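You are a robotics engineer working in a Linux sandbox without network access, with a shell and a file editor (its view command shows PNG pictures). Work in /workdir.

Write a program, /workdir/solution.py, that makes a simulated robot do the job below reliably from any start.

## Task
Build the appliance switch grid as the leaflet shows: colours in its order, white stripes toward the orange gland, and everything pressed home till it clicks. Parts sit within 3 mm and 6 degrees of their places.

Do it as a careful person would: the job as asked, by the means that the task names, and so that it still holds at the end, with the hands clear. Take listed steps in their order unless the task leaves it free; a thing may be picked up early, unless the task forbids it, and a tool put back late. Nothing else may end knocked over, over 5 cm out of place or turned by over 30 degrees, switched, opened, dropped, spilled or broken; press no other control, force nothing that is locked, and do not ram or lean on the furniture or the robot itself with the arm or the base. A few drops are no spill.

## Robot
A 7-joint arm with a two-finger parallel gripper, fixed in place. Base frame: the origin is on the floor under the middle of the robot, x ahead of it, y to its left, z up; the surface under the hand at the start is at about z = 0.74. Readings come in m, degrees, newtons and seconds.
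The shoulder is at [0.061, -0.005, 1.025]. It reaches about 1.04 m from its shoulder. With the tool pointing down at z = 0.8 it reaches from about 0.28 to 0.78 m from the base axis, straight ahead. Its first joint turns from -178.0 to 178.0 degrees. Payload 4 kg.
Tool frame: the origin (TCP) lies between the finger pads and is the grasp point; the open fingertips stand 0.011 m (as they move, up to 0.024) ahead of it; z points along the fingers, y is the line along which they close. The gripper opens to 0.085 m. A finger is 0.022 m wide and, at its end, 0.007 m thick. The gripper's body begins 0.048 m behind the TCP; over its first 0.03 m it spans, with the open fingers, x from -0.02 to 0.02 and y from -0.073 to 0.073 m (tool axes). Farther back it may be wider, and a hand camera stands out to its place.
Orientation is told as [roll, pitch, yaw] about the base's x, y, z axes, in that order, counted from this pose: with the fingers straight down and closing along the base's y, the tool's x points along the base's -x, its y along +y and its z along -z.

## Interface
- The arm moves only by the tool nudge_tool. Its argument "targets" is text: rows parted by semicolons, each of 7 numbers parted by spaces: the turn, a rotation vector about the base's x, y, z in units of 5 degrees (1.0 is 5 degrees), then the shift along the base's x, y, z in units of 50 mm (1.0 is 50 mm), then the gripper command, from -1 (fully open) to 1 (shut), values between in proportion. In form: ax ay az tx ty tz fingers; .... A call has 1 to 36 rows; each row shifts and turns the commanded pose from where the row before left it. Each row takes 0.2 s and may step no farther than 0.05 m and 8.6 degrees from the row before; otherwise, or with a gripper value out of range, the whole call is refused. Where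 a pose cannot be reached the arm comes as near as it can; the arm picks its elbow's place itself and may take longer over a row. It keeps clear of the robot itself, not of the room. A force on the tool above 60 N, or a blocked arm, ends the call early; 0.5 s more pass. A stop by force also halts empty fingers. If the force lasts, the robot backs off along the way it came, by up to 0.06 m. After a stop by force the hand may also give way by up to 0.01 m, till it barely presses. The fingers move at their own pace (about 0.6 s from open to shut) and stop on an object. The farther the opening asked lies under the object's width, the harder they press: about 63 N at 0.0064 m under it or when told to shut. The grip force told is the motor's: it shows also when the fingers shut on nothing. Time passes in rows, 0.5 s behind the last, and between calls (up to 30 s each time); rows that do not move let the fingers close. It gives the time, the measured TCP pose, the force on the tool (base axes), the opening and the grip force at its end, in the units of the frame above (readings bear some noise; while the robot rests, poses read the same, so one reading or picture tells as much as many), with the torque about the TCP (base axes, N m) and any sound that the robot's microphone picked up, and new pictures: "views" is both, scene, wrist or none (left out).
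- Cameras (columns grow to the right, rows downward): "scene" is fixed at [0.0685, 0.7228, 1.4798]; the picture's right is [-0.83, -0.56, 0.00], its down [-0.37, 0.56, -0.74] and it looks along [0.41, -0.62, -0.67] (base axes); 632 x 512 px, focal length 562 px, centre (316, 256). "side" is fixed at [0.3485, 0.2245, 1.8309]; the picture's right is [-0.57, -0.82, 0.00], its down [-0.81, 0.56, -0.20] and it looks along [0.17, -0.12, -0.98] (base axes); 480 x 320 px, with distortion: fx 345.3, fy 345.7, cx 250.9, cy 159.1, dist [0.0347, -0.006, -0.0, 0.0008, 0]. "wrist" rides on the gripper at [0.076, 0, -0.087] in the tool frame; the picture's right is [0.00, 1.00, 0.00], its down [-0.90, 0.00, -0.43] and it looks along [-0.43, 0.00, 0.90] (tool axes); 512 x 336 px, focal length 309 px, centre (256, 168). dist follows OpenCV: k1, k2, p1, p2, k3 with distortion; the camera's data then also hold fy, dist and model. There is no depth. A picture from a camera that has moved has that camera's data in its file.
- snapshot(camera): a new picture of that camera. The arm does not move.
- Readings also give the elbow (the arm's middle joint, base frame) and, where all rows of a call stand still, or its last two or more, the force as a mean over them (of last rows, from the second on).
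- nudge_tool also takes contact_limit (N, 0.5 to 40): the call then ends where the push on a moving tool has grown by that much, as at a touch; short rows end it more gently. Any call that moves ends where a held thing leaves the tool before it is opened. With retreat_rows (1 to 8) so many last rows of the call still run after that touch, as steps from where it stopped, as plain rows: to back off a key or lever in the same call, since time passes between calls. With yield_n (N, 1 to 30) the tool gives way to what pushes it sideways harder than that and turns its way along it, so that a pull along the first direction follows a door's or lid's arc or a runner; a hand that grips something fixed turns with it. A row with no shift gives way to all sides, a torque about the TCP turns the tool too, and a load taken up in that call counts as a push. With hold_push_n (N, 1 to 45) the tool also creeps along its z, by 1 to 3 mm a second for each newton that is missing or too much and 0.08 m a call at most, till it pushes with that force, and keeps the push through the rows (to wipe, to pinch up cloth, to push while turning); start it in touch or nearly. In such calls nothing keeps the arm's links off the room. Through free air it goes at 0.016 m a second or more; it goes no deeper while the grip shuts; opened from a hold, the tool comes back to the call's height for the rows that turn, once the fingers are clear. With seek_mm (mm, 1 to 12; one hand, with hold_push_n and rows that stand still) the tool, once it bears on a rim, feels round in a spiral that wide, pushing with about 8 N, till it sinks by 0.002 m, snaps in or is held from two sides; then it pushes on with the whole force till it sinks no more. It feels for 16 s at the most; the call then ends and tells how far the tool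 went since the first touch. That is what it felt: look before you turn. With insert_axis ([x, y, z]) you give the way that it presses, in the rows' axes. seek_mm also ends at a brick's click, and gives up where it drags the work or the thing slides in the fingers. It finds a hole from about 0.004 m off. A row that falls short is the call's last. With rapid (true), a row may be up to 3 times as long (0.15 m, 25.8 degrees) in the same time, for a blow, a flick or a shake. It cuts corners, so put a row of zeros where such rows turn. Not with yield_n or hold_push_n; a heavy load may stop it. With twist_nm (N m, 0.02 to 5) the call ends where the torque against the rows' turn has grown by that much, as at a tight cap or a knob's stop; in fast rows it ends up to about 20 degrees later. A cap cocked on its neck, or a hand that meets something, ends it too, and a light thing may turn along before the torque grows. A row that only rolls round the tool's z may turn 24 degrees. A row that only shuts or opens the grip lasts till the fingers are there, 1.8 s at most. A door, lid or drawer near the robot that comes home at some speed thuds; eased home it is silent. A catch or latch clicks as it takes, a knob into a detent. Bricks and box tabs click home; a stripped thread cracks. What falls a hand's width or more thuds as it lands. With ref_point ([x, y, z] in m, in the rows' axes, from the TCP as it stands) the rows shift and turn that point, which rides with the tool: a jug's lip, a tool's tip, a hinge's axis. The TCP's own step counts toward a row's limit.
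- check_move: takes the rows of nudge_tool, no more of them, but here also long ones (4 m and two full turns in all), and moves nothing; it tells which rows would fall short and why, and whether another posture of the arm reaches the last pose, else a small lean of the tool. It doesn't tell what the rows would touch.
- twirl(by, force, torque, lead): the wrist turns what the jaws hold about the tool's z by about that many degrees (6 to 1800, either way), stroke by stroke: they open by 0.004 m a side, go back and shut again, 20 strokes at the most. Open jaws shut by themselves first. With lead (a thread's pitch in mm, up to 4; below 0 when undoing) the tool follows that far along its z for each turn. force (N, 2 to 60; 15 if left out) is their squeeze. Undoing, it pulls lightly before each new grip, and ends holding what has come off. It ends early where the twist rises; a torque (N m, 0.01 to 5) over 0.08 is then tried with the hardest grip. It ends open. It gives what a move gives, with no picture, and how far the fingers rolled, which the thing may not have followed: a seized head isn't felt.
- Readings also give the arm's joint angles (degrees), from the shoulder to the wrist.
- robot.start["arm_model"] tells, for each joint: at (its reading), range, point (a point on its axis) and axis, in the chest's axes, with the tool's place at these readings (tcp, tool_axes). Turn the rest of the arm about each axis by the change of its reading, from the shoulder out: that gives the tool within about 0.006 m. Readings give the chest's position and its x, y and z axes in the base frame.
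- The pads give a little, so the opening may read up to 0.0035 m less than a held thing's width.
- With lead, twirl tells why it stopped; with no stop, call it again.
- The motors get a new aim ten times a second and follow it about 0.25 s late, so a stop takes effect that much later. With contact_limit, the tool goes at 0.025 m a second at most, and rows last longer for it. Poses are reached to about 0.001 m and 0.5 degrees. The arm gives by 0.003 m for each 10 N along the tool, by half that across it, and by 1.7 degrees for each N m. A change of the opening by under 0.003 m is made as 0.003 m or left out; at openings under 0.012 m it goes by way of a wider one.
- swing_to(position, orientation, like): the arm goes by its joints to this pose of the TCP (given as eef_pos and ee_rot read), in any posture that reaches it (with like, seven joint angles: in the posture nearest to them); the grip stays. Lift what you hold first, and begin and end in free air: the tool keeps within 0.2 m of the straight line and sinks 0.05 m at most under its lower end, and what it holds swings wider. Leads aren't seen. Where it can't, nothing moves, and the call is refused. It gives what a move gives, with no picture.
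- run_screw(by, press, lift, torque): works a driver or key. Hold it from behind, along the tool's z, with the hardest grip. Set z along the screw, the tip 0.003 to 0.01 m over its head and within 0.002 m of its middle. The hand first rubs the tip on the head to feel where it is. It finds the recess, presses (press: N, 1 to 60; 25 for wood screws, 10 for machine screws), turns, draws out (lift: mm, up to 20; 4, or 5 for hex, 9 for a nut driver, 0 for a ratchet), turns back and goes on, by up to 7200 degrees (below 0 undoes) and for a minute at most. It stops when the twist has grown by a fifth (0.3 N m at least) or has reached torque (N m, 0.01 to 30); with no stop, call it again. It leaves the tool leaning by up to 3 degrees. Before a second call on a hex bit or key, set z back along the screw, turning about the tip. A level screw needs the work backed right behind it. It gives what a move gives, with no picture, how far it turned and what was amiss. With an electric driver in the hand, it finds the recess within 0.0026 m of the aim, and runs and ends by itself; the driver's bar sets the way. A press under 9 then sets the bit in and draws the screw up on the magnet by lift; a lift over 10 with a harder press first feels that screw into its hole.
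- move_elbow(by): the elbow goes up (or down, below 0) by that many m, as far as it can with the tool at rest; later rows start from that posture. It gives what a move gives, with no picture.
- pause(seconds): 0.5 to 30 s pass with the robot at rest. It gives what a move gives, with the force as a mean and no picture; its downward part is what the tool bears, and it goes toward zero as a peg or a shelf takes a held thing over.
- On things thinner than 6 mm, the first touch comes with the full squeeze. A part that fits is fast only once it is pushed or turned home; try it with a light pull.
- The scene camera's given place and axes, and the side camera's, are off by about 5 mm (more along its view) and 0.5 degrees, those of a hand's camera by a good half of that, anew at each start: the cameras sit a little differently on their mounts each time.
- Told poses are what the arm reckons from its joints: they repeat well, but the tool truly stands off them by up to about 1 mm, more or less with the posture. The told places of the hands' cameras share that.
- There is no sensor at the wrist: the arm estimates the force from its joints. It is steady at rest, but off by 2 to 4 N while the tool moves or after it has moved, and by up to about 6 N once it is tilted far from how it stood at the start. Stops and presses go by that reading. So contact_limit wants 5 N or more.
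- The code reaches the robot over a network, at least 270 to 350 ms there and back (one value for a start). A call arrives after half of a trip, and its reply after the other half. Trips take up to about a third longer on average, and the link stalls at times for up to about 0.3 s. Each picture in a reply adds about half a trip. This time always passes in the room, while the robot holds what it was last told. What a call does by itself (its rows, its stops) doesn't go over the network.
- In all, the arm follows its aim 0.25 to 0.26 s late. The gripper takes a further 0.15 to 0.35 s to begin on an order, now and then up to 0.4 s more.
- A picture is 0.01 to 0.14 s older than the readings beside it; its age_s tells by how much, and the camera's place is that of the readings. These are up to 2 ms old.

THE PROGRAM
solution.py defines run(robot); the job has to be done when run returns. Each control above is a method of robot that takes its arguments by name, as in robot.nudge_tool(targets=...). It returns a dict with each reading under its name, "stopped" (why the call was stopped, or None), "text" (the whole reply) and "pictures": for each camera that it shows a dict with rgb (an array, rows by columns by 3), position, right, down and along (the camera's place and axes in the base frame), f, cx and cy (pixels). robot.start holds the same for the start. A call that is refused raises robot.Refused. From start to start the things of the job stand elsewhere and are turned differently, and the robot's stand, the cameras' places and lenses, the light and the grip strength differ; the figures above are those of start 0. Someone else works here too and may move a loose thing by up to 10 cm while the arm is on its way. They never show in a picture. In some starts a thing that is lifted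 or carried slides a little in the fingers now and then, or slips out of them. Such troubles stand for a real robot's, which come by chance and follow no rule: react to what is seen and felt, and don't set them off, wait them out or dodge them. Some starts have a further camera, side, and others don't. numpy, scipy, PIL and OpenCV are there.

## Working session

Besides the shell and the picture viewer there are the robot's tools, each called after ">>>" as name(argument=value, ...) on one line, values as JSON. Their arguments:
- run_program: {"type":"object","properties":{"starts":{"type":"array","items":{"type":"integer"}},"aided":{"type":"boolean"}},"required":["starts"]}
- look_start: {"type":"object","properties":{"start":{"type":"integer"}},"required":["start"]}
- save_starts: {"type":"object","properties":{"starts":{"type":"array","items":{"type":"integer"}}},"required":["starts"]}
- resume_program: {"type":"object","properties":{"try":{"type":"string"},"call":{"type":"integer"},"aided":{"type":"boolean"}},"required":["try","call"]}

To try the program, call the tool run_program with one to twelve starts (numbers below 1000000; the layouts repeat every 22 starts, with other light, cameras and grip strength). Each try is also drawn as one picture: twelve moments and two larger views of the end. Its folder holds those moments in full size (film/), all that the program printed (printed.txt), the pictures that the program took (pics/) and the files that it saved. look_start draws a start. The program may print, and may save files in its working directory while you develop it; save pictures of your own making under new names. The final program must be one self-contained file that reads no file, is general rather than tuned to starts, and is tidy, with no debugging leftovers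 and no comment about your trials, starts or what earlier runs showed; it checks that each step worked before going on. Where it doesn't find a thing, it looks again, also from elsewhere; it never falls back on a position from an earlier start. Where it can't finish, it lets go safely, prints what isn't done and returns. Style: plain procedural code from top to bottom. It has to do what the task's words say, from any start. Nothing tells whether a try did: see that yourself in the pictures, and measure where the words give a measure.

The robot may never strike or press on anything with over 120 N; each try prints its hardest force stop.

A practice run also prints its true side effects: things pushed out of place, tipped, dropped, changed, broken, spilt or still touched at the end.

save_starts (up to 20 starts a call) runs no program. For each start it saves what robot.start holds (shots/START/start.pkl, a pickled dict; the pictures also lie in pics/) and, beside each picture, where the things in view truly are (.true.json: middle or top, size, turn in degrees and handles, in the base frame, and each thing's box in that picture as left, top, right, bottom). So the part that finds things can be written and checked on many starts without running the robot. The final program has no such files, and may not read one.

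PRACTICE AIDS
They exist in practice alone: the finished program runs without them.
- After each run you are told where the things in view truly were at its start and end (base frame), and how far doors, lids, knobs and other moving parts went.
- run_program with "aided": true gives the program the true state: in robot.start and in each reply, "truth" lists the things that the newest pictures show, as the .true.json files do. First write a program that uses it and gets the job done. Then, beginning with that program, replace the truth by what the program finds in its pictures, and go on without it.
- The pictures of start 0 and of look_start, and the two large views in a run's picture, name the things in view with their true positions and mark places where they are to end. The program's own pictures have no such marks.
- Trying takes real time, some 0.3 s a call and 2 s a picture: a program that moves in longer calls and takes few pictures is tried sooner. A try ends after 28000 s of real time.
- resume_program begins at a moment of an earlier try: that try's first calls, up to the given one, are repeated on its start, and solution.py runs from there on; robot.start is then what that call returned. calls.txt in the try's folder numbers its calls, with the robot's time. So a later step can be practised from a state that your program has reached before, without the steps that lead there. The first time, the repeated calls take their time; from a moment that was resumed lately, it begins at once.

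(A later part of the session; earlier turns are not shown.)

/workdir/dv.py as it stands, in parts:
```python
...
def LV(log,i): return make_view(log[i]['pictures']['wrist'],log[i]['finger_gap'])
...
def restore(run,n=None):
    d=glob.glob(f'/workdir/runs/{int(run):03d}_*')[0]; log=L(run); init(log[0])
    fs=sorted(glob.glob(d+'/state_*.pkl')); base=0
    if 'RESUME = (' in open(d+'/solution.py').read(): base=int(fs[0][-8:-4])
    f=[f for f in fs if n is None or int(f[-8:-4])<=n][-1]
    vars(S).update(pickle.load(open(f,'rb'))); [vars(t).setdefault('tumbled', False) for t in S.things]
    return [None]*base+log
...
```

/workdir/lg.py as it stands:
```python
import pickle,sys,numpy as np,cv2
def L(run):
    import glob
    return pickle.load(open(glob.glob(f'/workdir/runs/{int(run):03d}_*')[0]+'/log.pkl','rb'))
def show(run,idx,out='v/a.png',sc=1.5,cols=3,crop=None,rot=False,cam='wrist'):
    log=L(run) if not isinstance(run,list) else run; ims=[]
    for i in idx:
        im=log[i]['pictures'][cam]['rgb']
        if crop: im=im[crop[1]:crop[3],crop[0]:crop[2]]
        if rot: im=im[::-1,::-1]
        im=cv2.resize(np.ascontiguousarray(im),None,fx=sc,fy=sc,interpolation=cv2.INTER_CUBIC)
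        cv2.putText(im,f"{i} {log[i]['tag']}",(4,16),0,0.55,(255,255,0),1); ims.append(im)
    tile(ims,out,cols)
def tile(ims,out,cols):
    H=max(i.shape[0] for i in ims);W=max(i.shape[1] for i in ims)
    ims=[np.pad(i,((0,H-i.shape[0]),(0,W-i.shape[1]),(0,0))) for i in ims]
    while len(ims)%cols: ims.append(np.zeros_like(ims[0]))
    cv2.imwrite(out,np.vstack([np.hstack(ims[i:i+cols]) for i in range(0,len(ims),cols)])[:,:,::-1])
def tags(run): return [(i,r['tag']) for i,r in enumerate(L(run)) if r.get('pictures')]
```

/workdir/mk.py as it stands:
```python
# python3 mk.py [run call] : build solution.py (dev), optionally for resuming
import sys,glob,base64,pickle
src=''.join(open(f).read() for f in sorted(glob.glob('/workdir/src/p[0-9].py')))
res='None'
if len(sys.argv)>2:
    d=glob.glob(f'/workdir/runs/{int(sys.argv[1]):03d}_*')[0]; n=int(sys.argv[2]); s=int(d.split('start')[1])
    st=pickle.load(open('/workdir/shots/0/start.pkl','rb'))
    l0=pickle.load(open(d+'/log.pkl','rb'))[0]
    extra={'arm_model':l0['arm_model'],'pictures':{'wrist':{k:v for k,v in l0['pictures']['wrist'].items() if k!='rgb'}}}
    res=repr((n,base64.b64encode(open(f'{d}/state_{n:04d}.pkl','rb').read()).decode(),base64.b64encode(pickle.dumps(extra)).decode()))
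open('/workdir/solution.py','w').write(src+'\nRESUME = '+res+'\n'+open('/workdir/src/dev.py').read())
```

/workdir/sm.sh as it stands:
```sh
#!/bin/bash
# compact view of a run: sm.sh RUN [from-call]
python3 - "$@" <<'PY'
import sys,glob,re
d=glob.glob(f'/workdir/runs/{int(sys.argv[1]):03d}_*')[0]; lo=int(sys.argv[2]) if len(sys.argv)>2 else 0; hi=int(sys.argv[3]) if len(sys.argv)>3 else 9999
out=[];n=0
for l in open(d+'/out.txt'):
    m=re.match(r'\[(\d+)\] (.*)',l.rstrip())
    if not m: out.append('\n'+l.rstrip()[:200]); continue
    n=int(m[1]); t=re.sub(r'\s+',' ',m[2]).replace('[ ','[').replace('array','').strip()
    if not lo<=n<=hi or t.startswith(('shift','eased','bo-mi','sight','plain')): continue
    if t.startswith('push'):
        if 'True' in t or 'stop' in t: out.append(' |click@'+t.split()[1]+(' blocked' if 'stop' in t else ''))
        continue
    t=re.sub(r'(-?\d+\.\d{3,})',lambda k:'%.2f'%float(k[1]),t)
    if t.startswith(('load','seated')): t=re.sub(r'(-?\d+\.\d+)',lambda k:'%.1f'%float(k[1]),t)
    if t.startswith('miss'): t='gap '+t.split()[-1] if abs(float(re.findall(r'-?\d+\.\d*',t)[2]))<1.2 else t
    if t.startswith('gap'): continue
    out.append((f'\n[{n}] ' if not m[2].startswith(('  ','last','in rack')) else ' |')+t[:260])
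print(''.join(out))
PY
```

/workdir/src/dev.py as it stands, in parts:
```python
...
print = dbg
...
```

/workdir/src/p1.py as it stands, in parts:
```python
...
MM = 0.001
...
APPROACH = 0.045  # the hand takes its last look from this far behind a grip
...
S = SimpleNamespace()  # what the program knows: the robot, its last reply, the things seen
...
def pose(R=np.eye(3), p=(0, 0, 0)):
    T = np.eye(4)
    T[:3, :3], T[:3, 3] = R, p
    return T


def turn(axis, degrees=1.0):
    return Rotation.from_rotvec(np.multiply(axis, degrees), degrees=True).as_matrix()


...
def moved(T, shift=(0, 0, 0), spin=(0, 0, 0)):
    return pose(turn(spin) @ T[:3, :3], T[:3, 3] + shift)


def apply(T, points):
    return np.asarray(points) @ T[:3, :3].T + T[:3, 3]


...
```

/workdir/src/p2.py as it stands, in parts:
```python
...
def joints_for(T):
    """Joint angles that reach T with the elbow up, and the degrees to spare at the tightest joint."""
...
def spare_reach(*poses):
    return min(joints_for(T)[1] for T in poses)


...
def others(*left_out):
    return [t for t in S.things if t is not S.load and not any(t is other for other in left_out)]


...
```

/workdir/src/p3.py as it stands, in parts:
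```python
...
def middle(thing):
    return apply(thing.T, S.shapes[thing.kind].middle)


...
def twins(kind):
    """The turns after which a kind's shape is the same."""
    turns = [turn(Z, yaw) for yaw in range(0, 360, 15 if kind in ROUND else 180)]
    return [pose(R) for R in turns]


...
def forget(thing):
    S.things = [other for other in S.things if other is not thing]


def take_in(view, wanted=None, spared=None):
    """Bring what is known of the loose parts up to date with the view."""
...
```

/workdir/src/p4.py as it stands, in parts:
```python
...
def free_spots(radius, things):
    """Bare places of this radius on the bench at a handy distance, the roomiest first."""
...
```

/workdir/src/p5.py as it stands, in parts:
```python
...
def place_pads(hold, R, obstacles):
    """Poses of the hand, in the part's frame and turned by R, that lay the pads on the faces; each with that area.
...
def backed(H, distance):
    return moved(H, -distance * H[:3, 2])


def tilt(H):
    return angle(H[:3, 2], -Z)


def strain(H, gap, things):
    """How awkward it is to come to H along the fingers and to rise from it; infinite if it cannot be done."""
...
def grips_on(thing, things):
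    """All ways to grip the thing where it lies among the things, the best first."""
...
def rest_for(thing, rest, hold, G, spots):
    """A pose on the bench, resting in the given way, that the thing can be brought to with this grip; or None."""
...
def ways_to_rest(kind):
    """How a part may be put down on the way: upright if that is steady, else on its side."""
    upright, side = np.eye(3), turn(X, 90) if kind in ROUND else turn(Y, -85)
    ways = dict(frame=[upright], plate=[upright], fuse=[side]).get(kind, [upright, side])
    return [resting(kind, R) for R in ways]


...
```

```bash
cd /workdir; sed -i "s/d=glob.glob(f'\/workdir\/runs\/{int(sys.argv\[1\]):03d}_\*')\[0\]; lo/a=sys.argv[1].split('.'); d=glob.glob(f'\/workdir\/runs\/{int(a[0]):03d}_start'+(a[1] if len(a)>1 else '*'))[0]; lo/" sm.sh; python3 - <<'E'
import re
for f in ('lg.py','dv.py','mk.py'):
    s=open(f).read()
    s=s.replace("glob.glob(f'/workdir/runs/{int(run):03d}_*')[0]","rundir(run)").replace("glob.glob(f'/workdir/runs/{int(sys.argv[1]):03d}_*')[0]","rundir(sys.argv[1])")
    if f=='lg.py': s=s.replace("def L(run):","def rundir(run):\n    import glob\n    a=str(run).split('.'); return glob.glob(f'/workdir/runs/{int(a[0]):03d}_start'+(a[1] if len(a)>1 else '*'))[0]\ndef L(run):")
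    else: s=s.replace("import sys,glob","from lg import rundir\nimport sys,glob",1)
    open(f,'w').write(s)
E
./sm.sh 24.0 60; ./sm.sh 24.2 60 | cut -c1-420
```

```text
 |load 0.8 [-0.0 0.0 0.1] [-0.1 -0.3 0. ] |touch at 1.3 [0.23 0.57] |click@33 |seated 0.8 [0.0 -0.0 0.3] [0.1 0.2 -0.1]
[71] ===== 3 frame grey clock 169.6
[74] grey frame [0.33 0.33 0.75] tilt 0 merit 1.79 grip 61 0 0.05 final |last look 0.85 0.93 |miss [0.2 0.49 -1.25] gap 0.06 |load 0.8 [-0.2 -0.0 0.6] [0.1 -0.3 -0.0] |touch at 1.1 [0.29 0.21] |click@41 |seated 0.8 [-0.2 -0.0 0.2] [-0.0 0.2 -0.0]
[93] ===== 4 switch green clock 211.7
[96] green switch [0.32 -0.1 0.75] tilt 85 merit 1.72 grip 26 25 1.63 (([0.36, 0.42, 0.76]), 0, 60) |last look 0.86 0.88 |load 0.8 [-0.1 -0.0 -0.1 ] [-0. -0.6 -0.0] |down at [-0.03 0.11 0.57]
[113] green switch [0.36 0.42 0.76] tilt 0 merit 1.62 grip 26 0 0.18 final |last look 0.82 0.9 |load 0.8 [-0.2 0.0 0.4] [0.1 0.8 -0.1] |stripe 1.30 |load 0.8 [0.0 -0.0 0.1] [-0.0 0.1 0.0] |touch at 11.9 [-0.22 0.44] |click@33 |seated 0.8 [-0.4 -0.2 0.7] [0.1 0.2 -0.3]
[135] ===== 5 switch blue clock 308.5
[138] blue switch [0.6 -0.13 0.75] tilt 85 merit 1.76 grip 26 15 0.88 (([0.36, 0.42, 0.76]), 0, 70) |last look 0.82 0.78 |load 0.8 [-0.4 -0.1 -0.1] [-0.0 -0.7 -0.0] |down at [0.41 -0.42 -0.22]
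[153] blue switch [0.36 0.42 0.76] tilt 0 merit 1.64 grip 26 0 0.18 final |last look 0.88 0.78 |load 0.8 [-0.1 -0.0 0.6] [0.0 0.1 0.0] |stripe 0.61 |load 0.9 [0.0 0. 0.0] [-0. 0.1 -0.0] |touch at 12.6 [0.61 -0.18] |click@41 |seated 0.8 [-0.4 0.2 0.6] [0.2 0.3 0.2]
[173] ===== 6 switch yellow clock 396.2
[176] yellow switch [0.35 -0.21 0.75] tilt 85 merit 1.8 grip 26 5 0.03 (([0.36, 0.42, 0.75]), 85, 5) |last look 0.82 0.95 |load 0.8 [-0.0 -0.1 0.1] [0.0 0.4 -0.0] |down at [0.09 -0.31 0.56]
[191] yellow switch [0.36 0.42 0.75] tilt 85 merit 1.74 grip 26 0 0.0 (([0.36, 0.42, 0.75]), 85, 0) |last look 0.82 0.95 |load 0.8 [-0.0 0.1 -0.3 ] [-0.0 -0.1 0.1] |down at [-0.29 0.9 0.02]
[206] yellow switch [0.36 0.42 0.75] tilt 85 merit 1.77 grip 26 0 0.0 (([0.36, 0.42, 0.75]), 85, 0) |last look 0.85 0.95 |load 0.8 [0.8 -0.1 0.6] [-0.0 -0.5 -0.1] |down at [-0.04 -0.57 0.6 ]
[221] yellow switch [0.36 0.42 0.75] tilt 85 merit 1.73 grip 26 0 0.0 (([0.36, 0.42, 0.75]), 85, 0) |last look 0.81 0.96 |load 0.8 [0.1 -0.0 -0.1] [-0. -0.1 -0.1] |down at [-0.75 0.26 0.58]
[236] yellow switch [0.36 0.42 0.75] tilt 85 merit 1.73 grip 26 0 0.0 (([0.36, 0.42, 0.75]), 85, 0) |last look 0.86 0.95 |load 0.8 [0.3 0.0 -0.2] [-0.0 -0.2 0.1] |down at [0.26 0.63 0.1 ]
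[251] yellow switch [0.36 0.42 0.75] tilt 85 merit 1.72 grip 26 0 0.0 (([0.36, 0.42, 0.75]), 85, 0) |last look 0.83 0.95 |load 0.8 [0.0 0.1 -0.1] [-0.0 -0.2 0.1] |down at [-0.06 0.35 0.31]
[266] yellow switch [0.36 0.42 0.75] tilt 85 merit 1.76 grip 26 0 0.0 (([0.36, 0.42, 0.75]), 85, 0) |last look 0.83 0.96 |load 0.8 [-1.1 -0.1 -0.5 ] [-0.0 0.1 -0.1] |down at [0.1 -0.29 0.47]
[281] yellow switch [0.36 0.42 0.75] tilt 85 merit 1.68 grip 26 0 0.0 (([0.36, 0.42, 0.75]), 85, 0) |last look 0.87 0.95 |load 0.8 [0.1 0.1 0.1] [-0.0 -0.3 0.1] |down at [-0.09 0.46 0.15]
[296] yellow switch [0.36 0.42 0.75] tilt 85 merit 1.69 grip 26 0 0.0 (([0.36, 0.42, 0.75]), 85, 0) |last look 0.8 0.95 |load 0.8 [0.3 0.0 -0.1 ] [-0.1 0.1 0.1] |down at [0.8 0.35 0.48]
[311] yellow switch [0.36 0.42 0.75] tilt 85 merit 1.68 grip 26 0 0.0 (([0.36, 0.42, 0.75]), 85, 0) |last look 0.77 0.96 |miss [0.33 0.27 -1.24] gap 0.03 |load 0.8 [-0.4 -0.0 0.3] [-0.1 -0.4 0.1] |down at [-0.21 -0.19 0.25]
[326] yellow switch [0.36 0.42 0.75] tilt 85 merit 1.75 grip 26 0 0.0 (([0.36, 0.42, 0.75]), 85, 0) |last look 0.84 0.95 |load 0.7 [0.2 -0.2 -0.2] [0.0 0.0 -0.3] |down at [0.02 0.16 0.15]
[341] yellow switch [0.36 0.42 0.75] tilt 85 merit 1.7 grip 26 0 0.0 (([0.36, 0.42, 0.75]), 85, 0) |last look 0.82 0.97 |load 0.8 [0.0 0.1 0.2] [-0.0 0.1 0.1] |down at [-0.11 0.76 0.15]
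[356] yellow switch [0.36 0.42 0.75] tilt 85 merit 1.72 grip 26 0 0.0 (([0.36, 0.42, 0.75]), 85, 0) |last look 0.85 0.95 |load 0.8 [0.1 -0.1 0.0] [0.0 -0.1 -0.2] |down at [0.27 -0.17 0.43]
[371] yellow switch [0.36 0.42 0.75] tilt 85 merit 1.75 grip 26 0 0.0 (([0.36, 0.42, 0.75]), 85, 0) |last look 0.83 0.95 |load 0.8 [-0.3 0.0 -0.3] [-0.0 -0.2 0.0] |down at [-0.02 0.01 0.35]
[383] Stopped: the yellow switch would not go in.
[384] real time 1044 in calls 916 pictures 87
 |last look 0.86 0.91 |load 0.8 [-0.2 0.1 0.3 ] [-0.1 0.2 0.2] |touch at 1.3 [-0.09 0.3 ] |click@33 |seated 0.8 [0.0 -0.1 0.3] [0.1 0.1 0.2]
[78] ===== 3 frame grey clock 179.1
[81] grey frame [0.57 0.34 0.74] tilt 0 merit 1.74 grip 61 0 0.15 final |last look 0.88 0.92 |load 0.8 [-0.3 0.0 0.4] [-0.0 0.2 0.1] |touch at 1.5 [0.08 -0.13] |click@33 |seated 0.8 [-0.1 0.0 0.2] [-0.0 0.3 -0.1]
[99] ===== 4 switch green clock 221.1
[102] green switch [0.48 -0.08 0.75] tilt 85 merit 1.82 grip 26 0 0.03 (([0.26, 0.48, 0.75]), 85, 0) |last look 0.81 0.92 |load 0.8 [0.1 0.1 -0.4] [-0.0 0.0 0.0] |down at [0.61 -0.32 0.38]
[117] green switch [0.26 0.48 0.75] tilt 85 merit 1.85 grip 26 0 0.0 (([0.26, 0.48, 0.75]), 85, 0) |last look 0.85 0.94 |load 0.8 [0.0 -0.1 -0.2] [0.1 0.2 -0.3] |down at [0.23 -0.07 0.7 ]
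[132] green switch [0.26 0.48 0.75] tilt 85 merit 1.85 grip 26 0 0.0 (([0.26, 0.48, 0.75]), 85, 0) |last look 0.85 0.94 |load 0.8 [-0.1 -0.0 -0.1] [0.0 0.1 -0.1] |down at [-0.11 -0.84 0.55]
[147] green switch [0.26 0.48 0.75] tilt 85 merit 1.81 grip 26 0 0.0 (([0.26, 0.48, 0.75]), 85, 0) |last look 0.87 0.94 |load 0.8 [-0.1 -0.1 -0.2] [0.0 0.5 -0.3] |down at [-0. -0.12 0.53]
[162] green switch [0.26 0.48 0.75] tilt 85 merit 1.84 grip 26 0 0.0 (([0.26, 0.48, 0.75]), 85, 0) |last look 0.88 0.93 |load 0.8 [-1. 0.3 -0.2] [-0.0 0.5 0.3] |down at [-0.12 -0.04 0.51]
[177] green switch [0.26 0.48 0.75] tilt 85 merit 1.86 grip 26 0 0.0 (([0.26, 0.48, 0.75]), 85, 0) |last look 0.87 0.92 |load 0.8 [-0.1 0.1 -0.0] [0.0 -0.0 0.1] |down at [0.27 -0.07 0.83]
[192] green switch [0.26 0.48 0.75] tilt 85 merit 1.86 grip 26 0 0.0 (([0.26, 0.48, 0.75]), 85, 0) |last look 0.86 0.93 |load 0.8 [-0.1 0.1 0. ] [-0.0 0.2 0.1] |down at [-0.27 0.16 0.55]
[207] green switch [0.26 0.48 0.75] tilt 85 merit 1.81 grip 26 0 0.0 (([0.26, 0.48, 0.75]), 85, 0) |last look 0.89 0.93 |load 0.8 [0.0 0.2 -0.1] [-0.1 0.1 0.2] |down at [-0.35 0.65 0.67]
[222] green switch [0.26 0.48 0.75] tilt 85 merit 1.84 grip 26 0 0.0 (([0.26, 0.48, 0.75]), 85, 0) |last look 0.86 0.94 |load 0.7 [0.2 0.3 -0.6] [-0.0 0.2 0.3] |down at [0.32 -0.04 0.26]
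[237] green switch [0.26 0.48 0.75] tilt 85 merit 1.86 grip 26 0 0.0 (([0.26, 0.48, 0.75]), 85, 0) |last look 0.83 0.94 |load 0.8 [0.1 0.2 -0.4] [-0.1 0.7 0.3] |down at [0.29 0.28 0.3 ]
[252] green switch [0.26 0.48 0.75] tilt 85 merit 1.8 grip 26 0 0.0 (([0.26, 0.48, 0.75]), 85, 0) |last look 0.84 0.94 |load 0.8 [-0.2 0.1 -0.1] [-0.0 -0.0 0.1] |down at [0.1 0.18 0.44]
[267] green switch [0.26 0.48 0.75] tilt 85 merit 1.88 grip 26 0 0.0 (([0.26, 0.48, 0.75]), 85, 0) |last look 0.88 0.93 |load 0.8 [-0.1 0.1 -0.2] [0.0 0.0 0.1] |down at [-0.21 -0.11 0.82]
[282] green switch [0.26 0.48 0.75] tilt 85 merit 1.84 grip 26 0 0.0 (([0.26, 0.48, 0.75]), 85, 0) |last look 0.88 0.93 |load 0.8 [-0.3 0.1 0.1] [-0.0 0.2 0.2] |down at [-0.05 -0.51 0.24]
[297] green switch [0.26 0.48 0.75] tilt 85 merit 1.85 grip 26 0 0.0 (([0.26, 0.48, 0.75]), 85, 0) |last look 0.85 0.94 |load 0.8 [-0.3 0.1 0.1 ] [-0.1 0.1 0.3 ] |down at [0.42 -0.69 0.46]
[309] Stopped: the green switch would not go in.
[310] real time 803 in calls 682 pictures 71
```

```bash
cd /workdir && python3 - <<'E'
s=open('sm.sh').read()
s=s.replace("    if t.startswith('gap'): continue\n","""    if t.startswith(('gap','miss','stripe')): continue
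    v=[float(x) for x in re.findall(r'-?\\d+\\.?\\d*',t)]
    if t.startswith('last look') and v[0]>.6 and v[1]>.7: continue
    if t.startswith('in rack') and v[0]>.6: continue
    if t.startswith('load') and v[0]>.6 and max(map(abs,v[1:4]))<1.6 and max(map(abs,v[4:]))<2.5: continue
    if t.startswith('seated') and v[0]>.6 and max(map(abs,v[1:]))<1.3: out.append(' ok'); continue
    if t.startswith('down at') and abs(v[2])<1.5: continue
    if t.startswith('touch at'): t='touch '+t.split()[2]
    if t.startswith('====='): out.append(f'\\n[{n}] #{t.split()[1]} t{v[-1]:.0f}'); continue
    if ' merit ' in t: out.append(' >'+re.sub(r'[\\[\\](),]','',t).replace('tilt ','t').replace('merit ','m').replace('grip ','g').replace(' 0.',' .').replace('switch ','').replace('white ','').replace('grey ','')); continue
""")
open('sm.sh','w').write(s)
E
./sm.sh 24.3 40 | cut -c1-900
```

```text
[51] fuses [0.39 1.08 0.44 0.09] ['brown', 'red', 'brown', 'black']
[51] ['green', 'blue', 'yellow', 'red'] fix [-0.16 0.28 -2.68] [0.02 0.01 -0.02] hand [0. 0.14 -0.09] mount [76.27 0.05 -86.81] bias [-0.36 -1.28 -0.1 ] box [0.57 -0. 0.74] 0.08
[51] #2 t126 >frame .48 .23 .75 t0 m1.77 g61 0 .84 final |touch 1.2 |click@47 ok
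[74] #3 t168 >frame .65 .23 .75 t0 m1.72 g61 0 .15 final |touch 1.4 |click@24 ok
[95] #4 t210 >green .55 -0.47 .75 t85 m1.8 g26 15 1.05 .36 .42 .76 0 70 >green .36 .42 .76 t0 m1.67 g26 0 .18 final |load 0.9 [0.2 -0.0 4.5] [-0.0 -0.0 -0.0] |touch 15.2 |click@33 ok
[133] #5 t302 >blue .72 -0.34 .75 t85 m1.73 g26 10 .96 .36 .42 .75 85 10 >blue .36 .42 .75 t85 m1.7 g26 20 1.34 .36 .42 .76 0 65 >blue .36 .42 .76 t0 m1.57 g26 0 .18 final |touch 14.1 |click@33 ok
[185] #6 t424 >yellow .54 -0.28 .75 t85 m1.76 g26 15 1.46 .54 -0.2  .76 0 70 >yellow .54 -0.2 .76 t0 m1.64 g26 0 .18 final |touch 14.7 |click@33 ok
[225] #7 t512 >red .54 -0.39 .75 t85 m1.77 g26 15 1.87 .54 -0.2  .76 0 70 |load 0.8 [-2.6 -0.1 0.9] [-0.0 1.7 -0.0] >red .54 -0.2 .76 t0 m1.57 g26 0 .18 final |touch 13.2 |click@33 ok
[263] #8 t593 >holder .35 -0.15 .75 t85 m1.75 g26 15 .4 .54 -0.2  .76 0 70
[273] The white holder slipped out of the fingers. >holder .29 -0.18 .75 t85 m1.74 g26 10 .52 .54 -0.2  .75 85 10 >holder .4 -0.38 .75 t85 m1.76 g26 20 .88 .48 -0.32 .76 0 65 |load 0.8 [-1.6 -0.0 0.8] [0.0 -0.5 -0.0] >holder .48 -0.32 .76 t0 m1.75 g26 0 .18 final
[321] The white holder slipped out of the fingers. >holder .54 -0.2 .75 t85 m1.75 g26 0 .01 .5  -0.28 .75 85 0 >holder .5 -0.28 .75 t85 m1.75 g26 0 .0 .5  -0.28 .75 85 0 >holder .5 -0.28 .75 t85 m1.74 g26 0 .0 .5  -0.28 .75 85 0 >holder .5 -0.28 .75 t85 m1.77 g26 0 .0 .5  -0.28 .75 85 0 >holder .5 -0.28 .75 t85 m1.79 g26 0 .0 .5  -0.28 .75 85 0 >holder .5 -0.28 .75 t85 m1.72 g26 0 .0 .5  -0.28 .75 85 0
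[408] The white holder slipped out of the fingers. >holder .5 -0.28 .75 t85 m1.75 g26 0 .01 .5  -0.28 .75 85 0 >holder .5 -0.28 .75 t85 m1.75 g26 0 .0 .5  -0.28 .75 85 0 >holder .5 -0.28 .75 t85 m1.77 g26 0 .0 .5  -0.28 .75 85 0 >holder .5 -0.28 .75 t85 m1.73 g26 0 .0 .5  -0.28 .75 85 0
[471] Stopped: the white holder would not go in.
[472] real time 1371 in calls 1199 pictures 106
```

```bash
cd /workdir && cat > drops.sh <<'E'
#!/bin/bash
# drops.sh rundir : the calls around each drop
for n in $(grep slipped $1/out.txt | sed 's/\[\([0-9]*\)\].*/\1/'); do awk -v n=$n '$1>=n-2 && $1<=n' $1/moves.txt | sed -e 's/send<//; s/ F \[[^]]*\]//; s/ q \[[^]]*\]//; s/; the commanded.*//' | cut -c1-170; echo; done
E
chmod +x drops.sh; ./drops.sh runs/024_start3; ./drops.sh runs/022_start1 | tail -4
cat > t6.py <<'E'
from dv import *
log=restore('24.0',173)
th=[t for t in S.things if t.colour=='yellow'][0]; forget(th)
S.reply=log[191]; v=LV(log,191); take_in(v); th=[t for t in S.things if t.colour=='yellow'][0]
grips=grips_on(th,others(th)); spots=free_spots(S.shapes['switch'].radius,others(th)); print(np.array(spots)[:,:2].round(2).tolist())
rest=ways_to_rest('switch')[0]
leans=[min(tilt(rest@tw@g.G) for tw in twins('switch')) for g in grips]
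us=sorted([(g.cost+(l/45)**2,l,g) for g,l in zip(grips,leans) if l<72],key=lambda p:p[0])
for c,l,g in us[:14]: print(round(c,2),round(l),round(tilt(g.H)),g.hold.width,'cam up',round((rest@g.G)[2,0],2),rest_for(th,rest,g.hold,g.G,spots)[0])
E
python3 t6.py
```

```text
271 set_opening<pick_up  612.6 [0.3724, -0.168, 0.7689] [0.1, -14.9, 136.1] g 0.0259 68.1 
272 pick_up  613.8 [0.3718, -0.1681, 0.8188] [0.1, -14.9, 136.1] g 0.0259 0.0 
273 travel<put_down  614.6 [0.372, -0.1682, 0.8187] [0.1, -14.9, 136.1] g 0.0 51.1 ['stopped in row 1: the held thing left the tool

319 set_opening<pick_up  708.2 [0.4799, -0.3193, 0.7913] [0.1, -0.1, 52.6] g 0.0259 68.6 
320 pick_up  709.4 [0.4805, -0.3185, 0.8412] [0.1, 0.0, 52.6] g 0.0259 69.6 
321 travel<aim_at<thread<fit_in  716.0 [0.5473, -0.1261, 0.8522] [0.0, -0.2, 169.4] g 0.0 54.7 ['heard: thud', 'stopped in row 30: the held thing left the tool

406 pick_up {'contact_limit': 8} 876.5 [0.4834, -0.2669, 0.7651] [-0.1, 0.0, 147.5] g 0.0381 0.1 
407 set_opening<pick_up  877.9 [0.4833, -0.2669, 0.7652] [-0.1, 0.1, 147.5] g 0.0259 69.0 
408 pick_up  879.3 [0.4832, -0.2669, 0.8151] [-0.1, 0.1, 147.5] g 0.0 51.3 ['stopped in row 2: the held thing left the tool

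218 set_opening<pick_up  490.2 [0.4362, 0.3511, 0.7681] [0.1, -20.0, -19.4] g 0.0261 78.8 
219 pick_up  491.6 [0.4366, 0.351, 0.8184] [0.0, -20.0, -19.5] g 0.0261 78.6 
220 travel<put_down  497.1 [0.4492, 0.3302, 0.8394] [-7.0, 59.5, -53.3] g 0.0 62.6 ['stopped in row 22: the held thing left the tool

[[0.36, 0.42], [0.36, 0.36], [0.3, 0.46], [0.38, -0.4], [0.34, -0.44], [0.3, 0.4], [0.24, 0.48], [0.34, 0.3], [0.36, 0.48], [0.6, 0.24], [0.44, -0.42], [0.3, 0.34]]
4.68 70 15 0.042 cam up -0.94 6
4.72 70 15 0.026000000000000002 cam up -0.94 6
5.63 70 15 0.042 cam up -0.94 6
6.61 70 15 0.026000000000000002 cam up -0.94 6
```

```bash
cd /workdir && cat >> t6.py <<'E'
print(th.T[:3,2],middle(th),S.shoulder,S.joint_range.tolist())
hold=S.holds['switch'][0]; T=th.T
obst=hold.grid[((hold.in_way|(apply(T,hold.grid)[:,2]<S.bench+MM)).reshape(161,161).astype('u1')>cv2.erode((hold.in_way|(apply(T,hold.grid)[:,2]<S.bench+MM)).reshape(161,161).astype('u1'),None)).ravel()]
for lean in range(0,360,5):
    z=turn(hold.axis,lean)@-hold.plane[0]; R=np.c_[np.cross(hold.axis,z),hold.axis,z]
    if tilt(T@pose(R))>41 or tilt(pose(R))>80: continue
    G,area=place_pads(hold,R,obst)[0]
    for fl in (0,180):
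        H=T@G@pose(turn(Z,fl)); print(round(tilt(H)),fl,area,joints_for(H)[0].round(),round(joints_for(H)[1]),round(spare_reach(backed(H,APPROACH),moved(H,.05*Z))),round(strain(H,hold.gap,others(th)),2))
E
python3 t6.py | tail -15
```

```text
40 180 87.75 [  54.   46.    0.  137. -180.   43. -180.] -50 -49 inf
35 0 89.25 [  54.   42.    0.  133. -180.   31.   -0.] -50 -49 inf
35 180 89.25 [  54.   42.    0.  133. -180.   31.  180.] -50 -49 inf
30 0 93.0 [  54.   40.    0.  129. -179.   19.   -0.] -49 -49 inf
30 180 93.0 [  54.   40.    0.  129. -179.   19.  180.] -49 -49 inf
25 0 101.25 [  54.   40.    0.  124. -179.    8.   -1.] -49 -47 inf
25 180 101.25 [  54.   40.    0.  124. -179.    8.  179.] -49 -47 inf
20 0 108.0 [  54.   39.    0.  119.   -4.    2. -176.] -3 -4 inf
20 180 108.0 [ 54.  39.   0. 119.  -4.   2.   4.] -3 2 inf
15 0 115.5 [  54.   40.    0.  113.   -0.   12. -179.] -4 -4 inf
15 180 115.5 [ 54.  40.   0. 113.  -0.  12.   1.] 7 12 1.57
10 0 125.25 [  54.   41.    0.  108.   -0.   21. -180.] -5 -5 inf
10 180 125.25 [ 54.  41.   0. 108.  -0.  21.   0.] 16 22 0.47
5 0 142.5 [  54.   43.    0.  102.   -0.   30. -180.] -5 -5 inf
5 180 142.5 [ 54.  43.   0. 102.  -0.  30.   0.] 25 31 0.01
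```

```bash
cd /workdir && ls runs/024_start3/film; python3 -c "
import cv2,glob,numpy as np
fs=sorted(glob.glob('runs/024_start3/film/*.png')); ims=[cv2.imread(f) for f in fs]; print(ims[0].shape)
from lg import tile
tile([cv2.resize(i[:,:,::-1],None,fx=.7,fy=.7) for i in [ims[k] for k in (0,3,5,7,9,11)]],'v/a.png',3)"
```

```text
00_0s.png
01_29s.png
02_74s.png
03_115s.png
04_166s.png
05_230s.png
06_330s.png
07_420s.png
08_588s.png
09_725s.png
10_943s.png
11_998s.png
(400, 640, 3)
```

View /workdir/v/a.png

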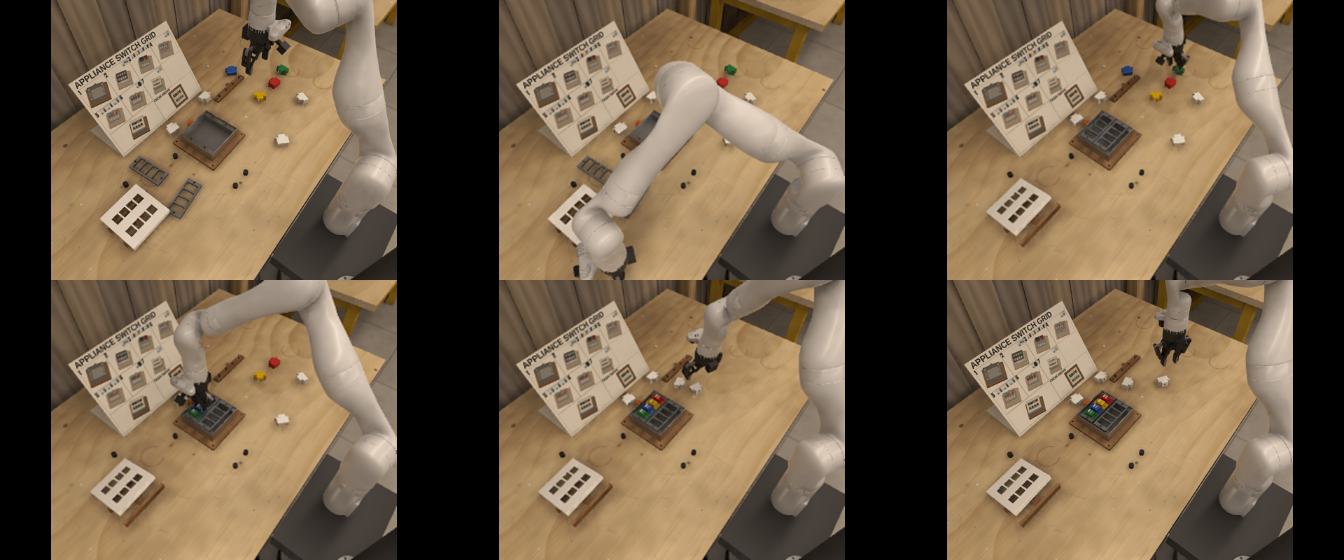

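```bash
cd /workdir && python3 -c "
from lg import *
tg=[(i,t) for i,t in tags('24.3') if 36<i<100]
log=L('24.3'); print([(i,log[i]['clock']) for i,t in tg])
show(log,[i for i,t in tg][:9],sc=.85,cols=3)"; awk '$1>=52 && $1<=62' runs/024_start3/moves.txt | sed -e 's/send<//; s/ q \[[^]]*\]//' | cut -c1-170
```

```text
[(37, 79.8), (39, 101.5), (42, 108.8), (51, 125.7), (54, 133.2), (56, 137.4), (62, 147.9), (74, 168.3), (77, 173.0), (80, 180.9), (86, 194.3), (95, 209.8), (98, 215.7)]
52 travel<view_from<view_of<look_at<choose  131.8 [0.4786, 0.2283, 0.8923] [0.3, 15.7, -151.3] F [-1.8, -0.2, -0.7] g 0.0851 0.1 
53 raise_elbow<view_from<view_of<look_at<choose {'by': 0.2} 133.2 [0.4789, 0.2283, 0.8922] [0.2, 15.7, -151.4] F [-1.5, 0.3, -0.8] g 0.0851 0.1 ['out of reach, approached
54 take_view<view_from<view_of<look_at<choose  133.2 [0.4789, 0.2283, 0.8922] [0.2, 15.7, -151.4] F [-1.5, 0.3, -0.8] g 0.0851 0.1 ['taken']
55 travel<pick_up  137.4 [0.4849, 0.2308, 0.8052] [0.1, -0.1, -171.3] F [-1.3, 1.8, -1.0] g 0.0724 0.0 
56 take_view<pick_up  137.4 [0.4849, 0.2308, 0.8052] [0.1, -0.1, -171.3] F [-1.3, 1.8, -1.0] g 0.0724 0.0 ['taken']
57 pick_up  139.0 [0.4854, 0.2306, 0.7907] [0.0, 0.0, -171.3] F [-1.7, 1.5, -1.0] g 0.0724 0.0 
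58 pick_up {'contact_limit': 8} 141.4 [0.4852, 0.2301, 0.7601] [0.0, 0.0, -171.3] F [-1.0, 0.5, 0.5] g 0.0724 0.1 
59 set_opening<pick_up  143.5 [0.4854, 0.2302, 0.7605] [0.0, 0.0, -170.9] F [-1.76, 0.27, -0.45] g 0.0612 68.9 
60 pick_up  144.7 [0.4851, 0.2307, 0.8099] [0.0, 0.0, -171.0] F [-1.0, 0.2, -0.7] g 0.0612 68.5 
61 travel<aim_at<thread<fit_in  147.9 [0.5982, -0.0005, 0.8275] [-0.1, 0.0, -179.8] F [-1.3, 0.8, -1.2] g 0.0612 68.7 
62 take_view<aim_at<thread<fit_in  147.9 [0.5982, -0.0005, 0.8275] [-0.1, 0.0, -179.8] F [-1.3, 0.8, -1.2] g 0.0612 68.7 ['taken']
```

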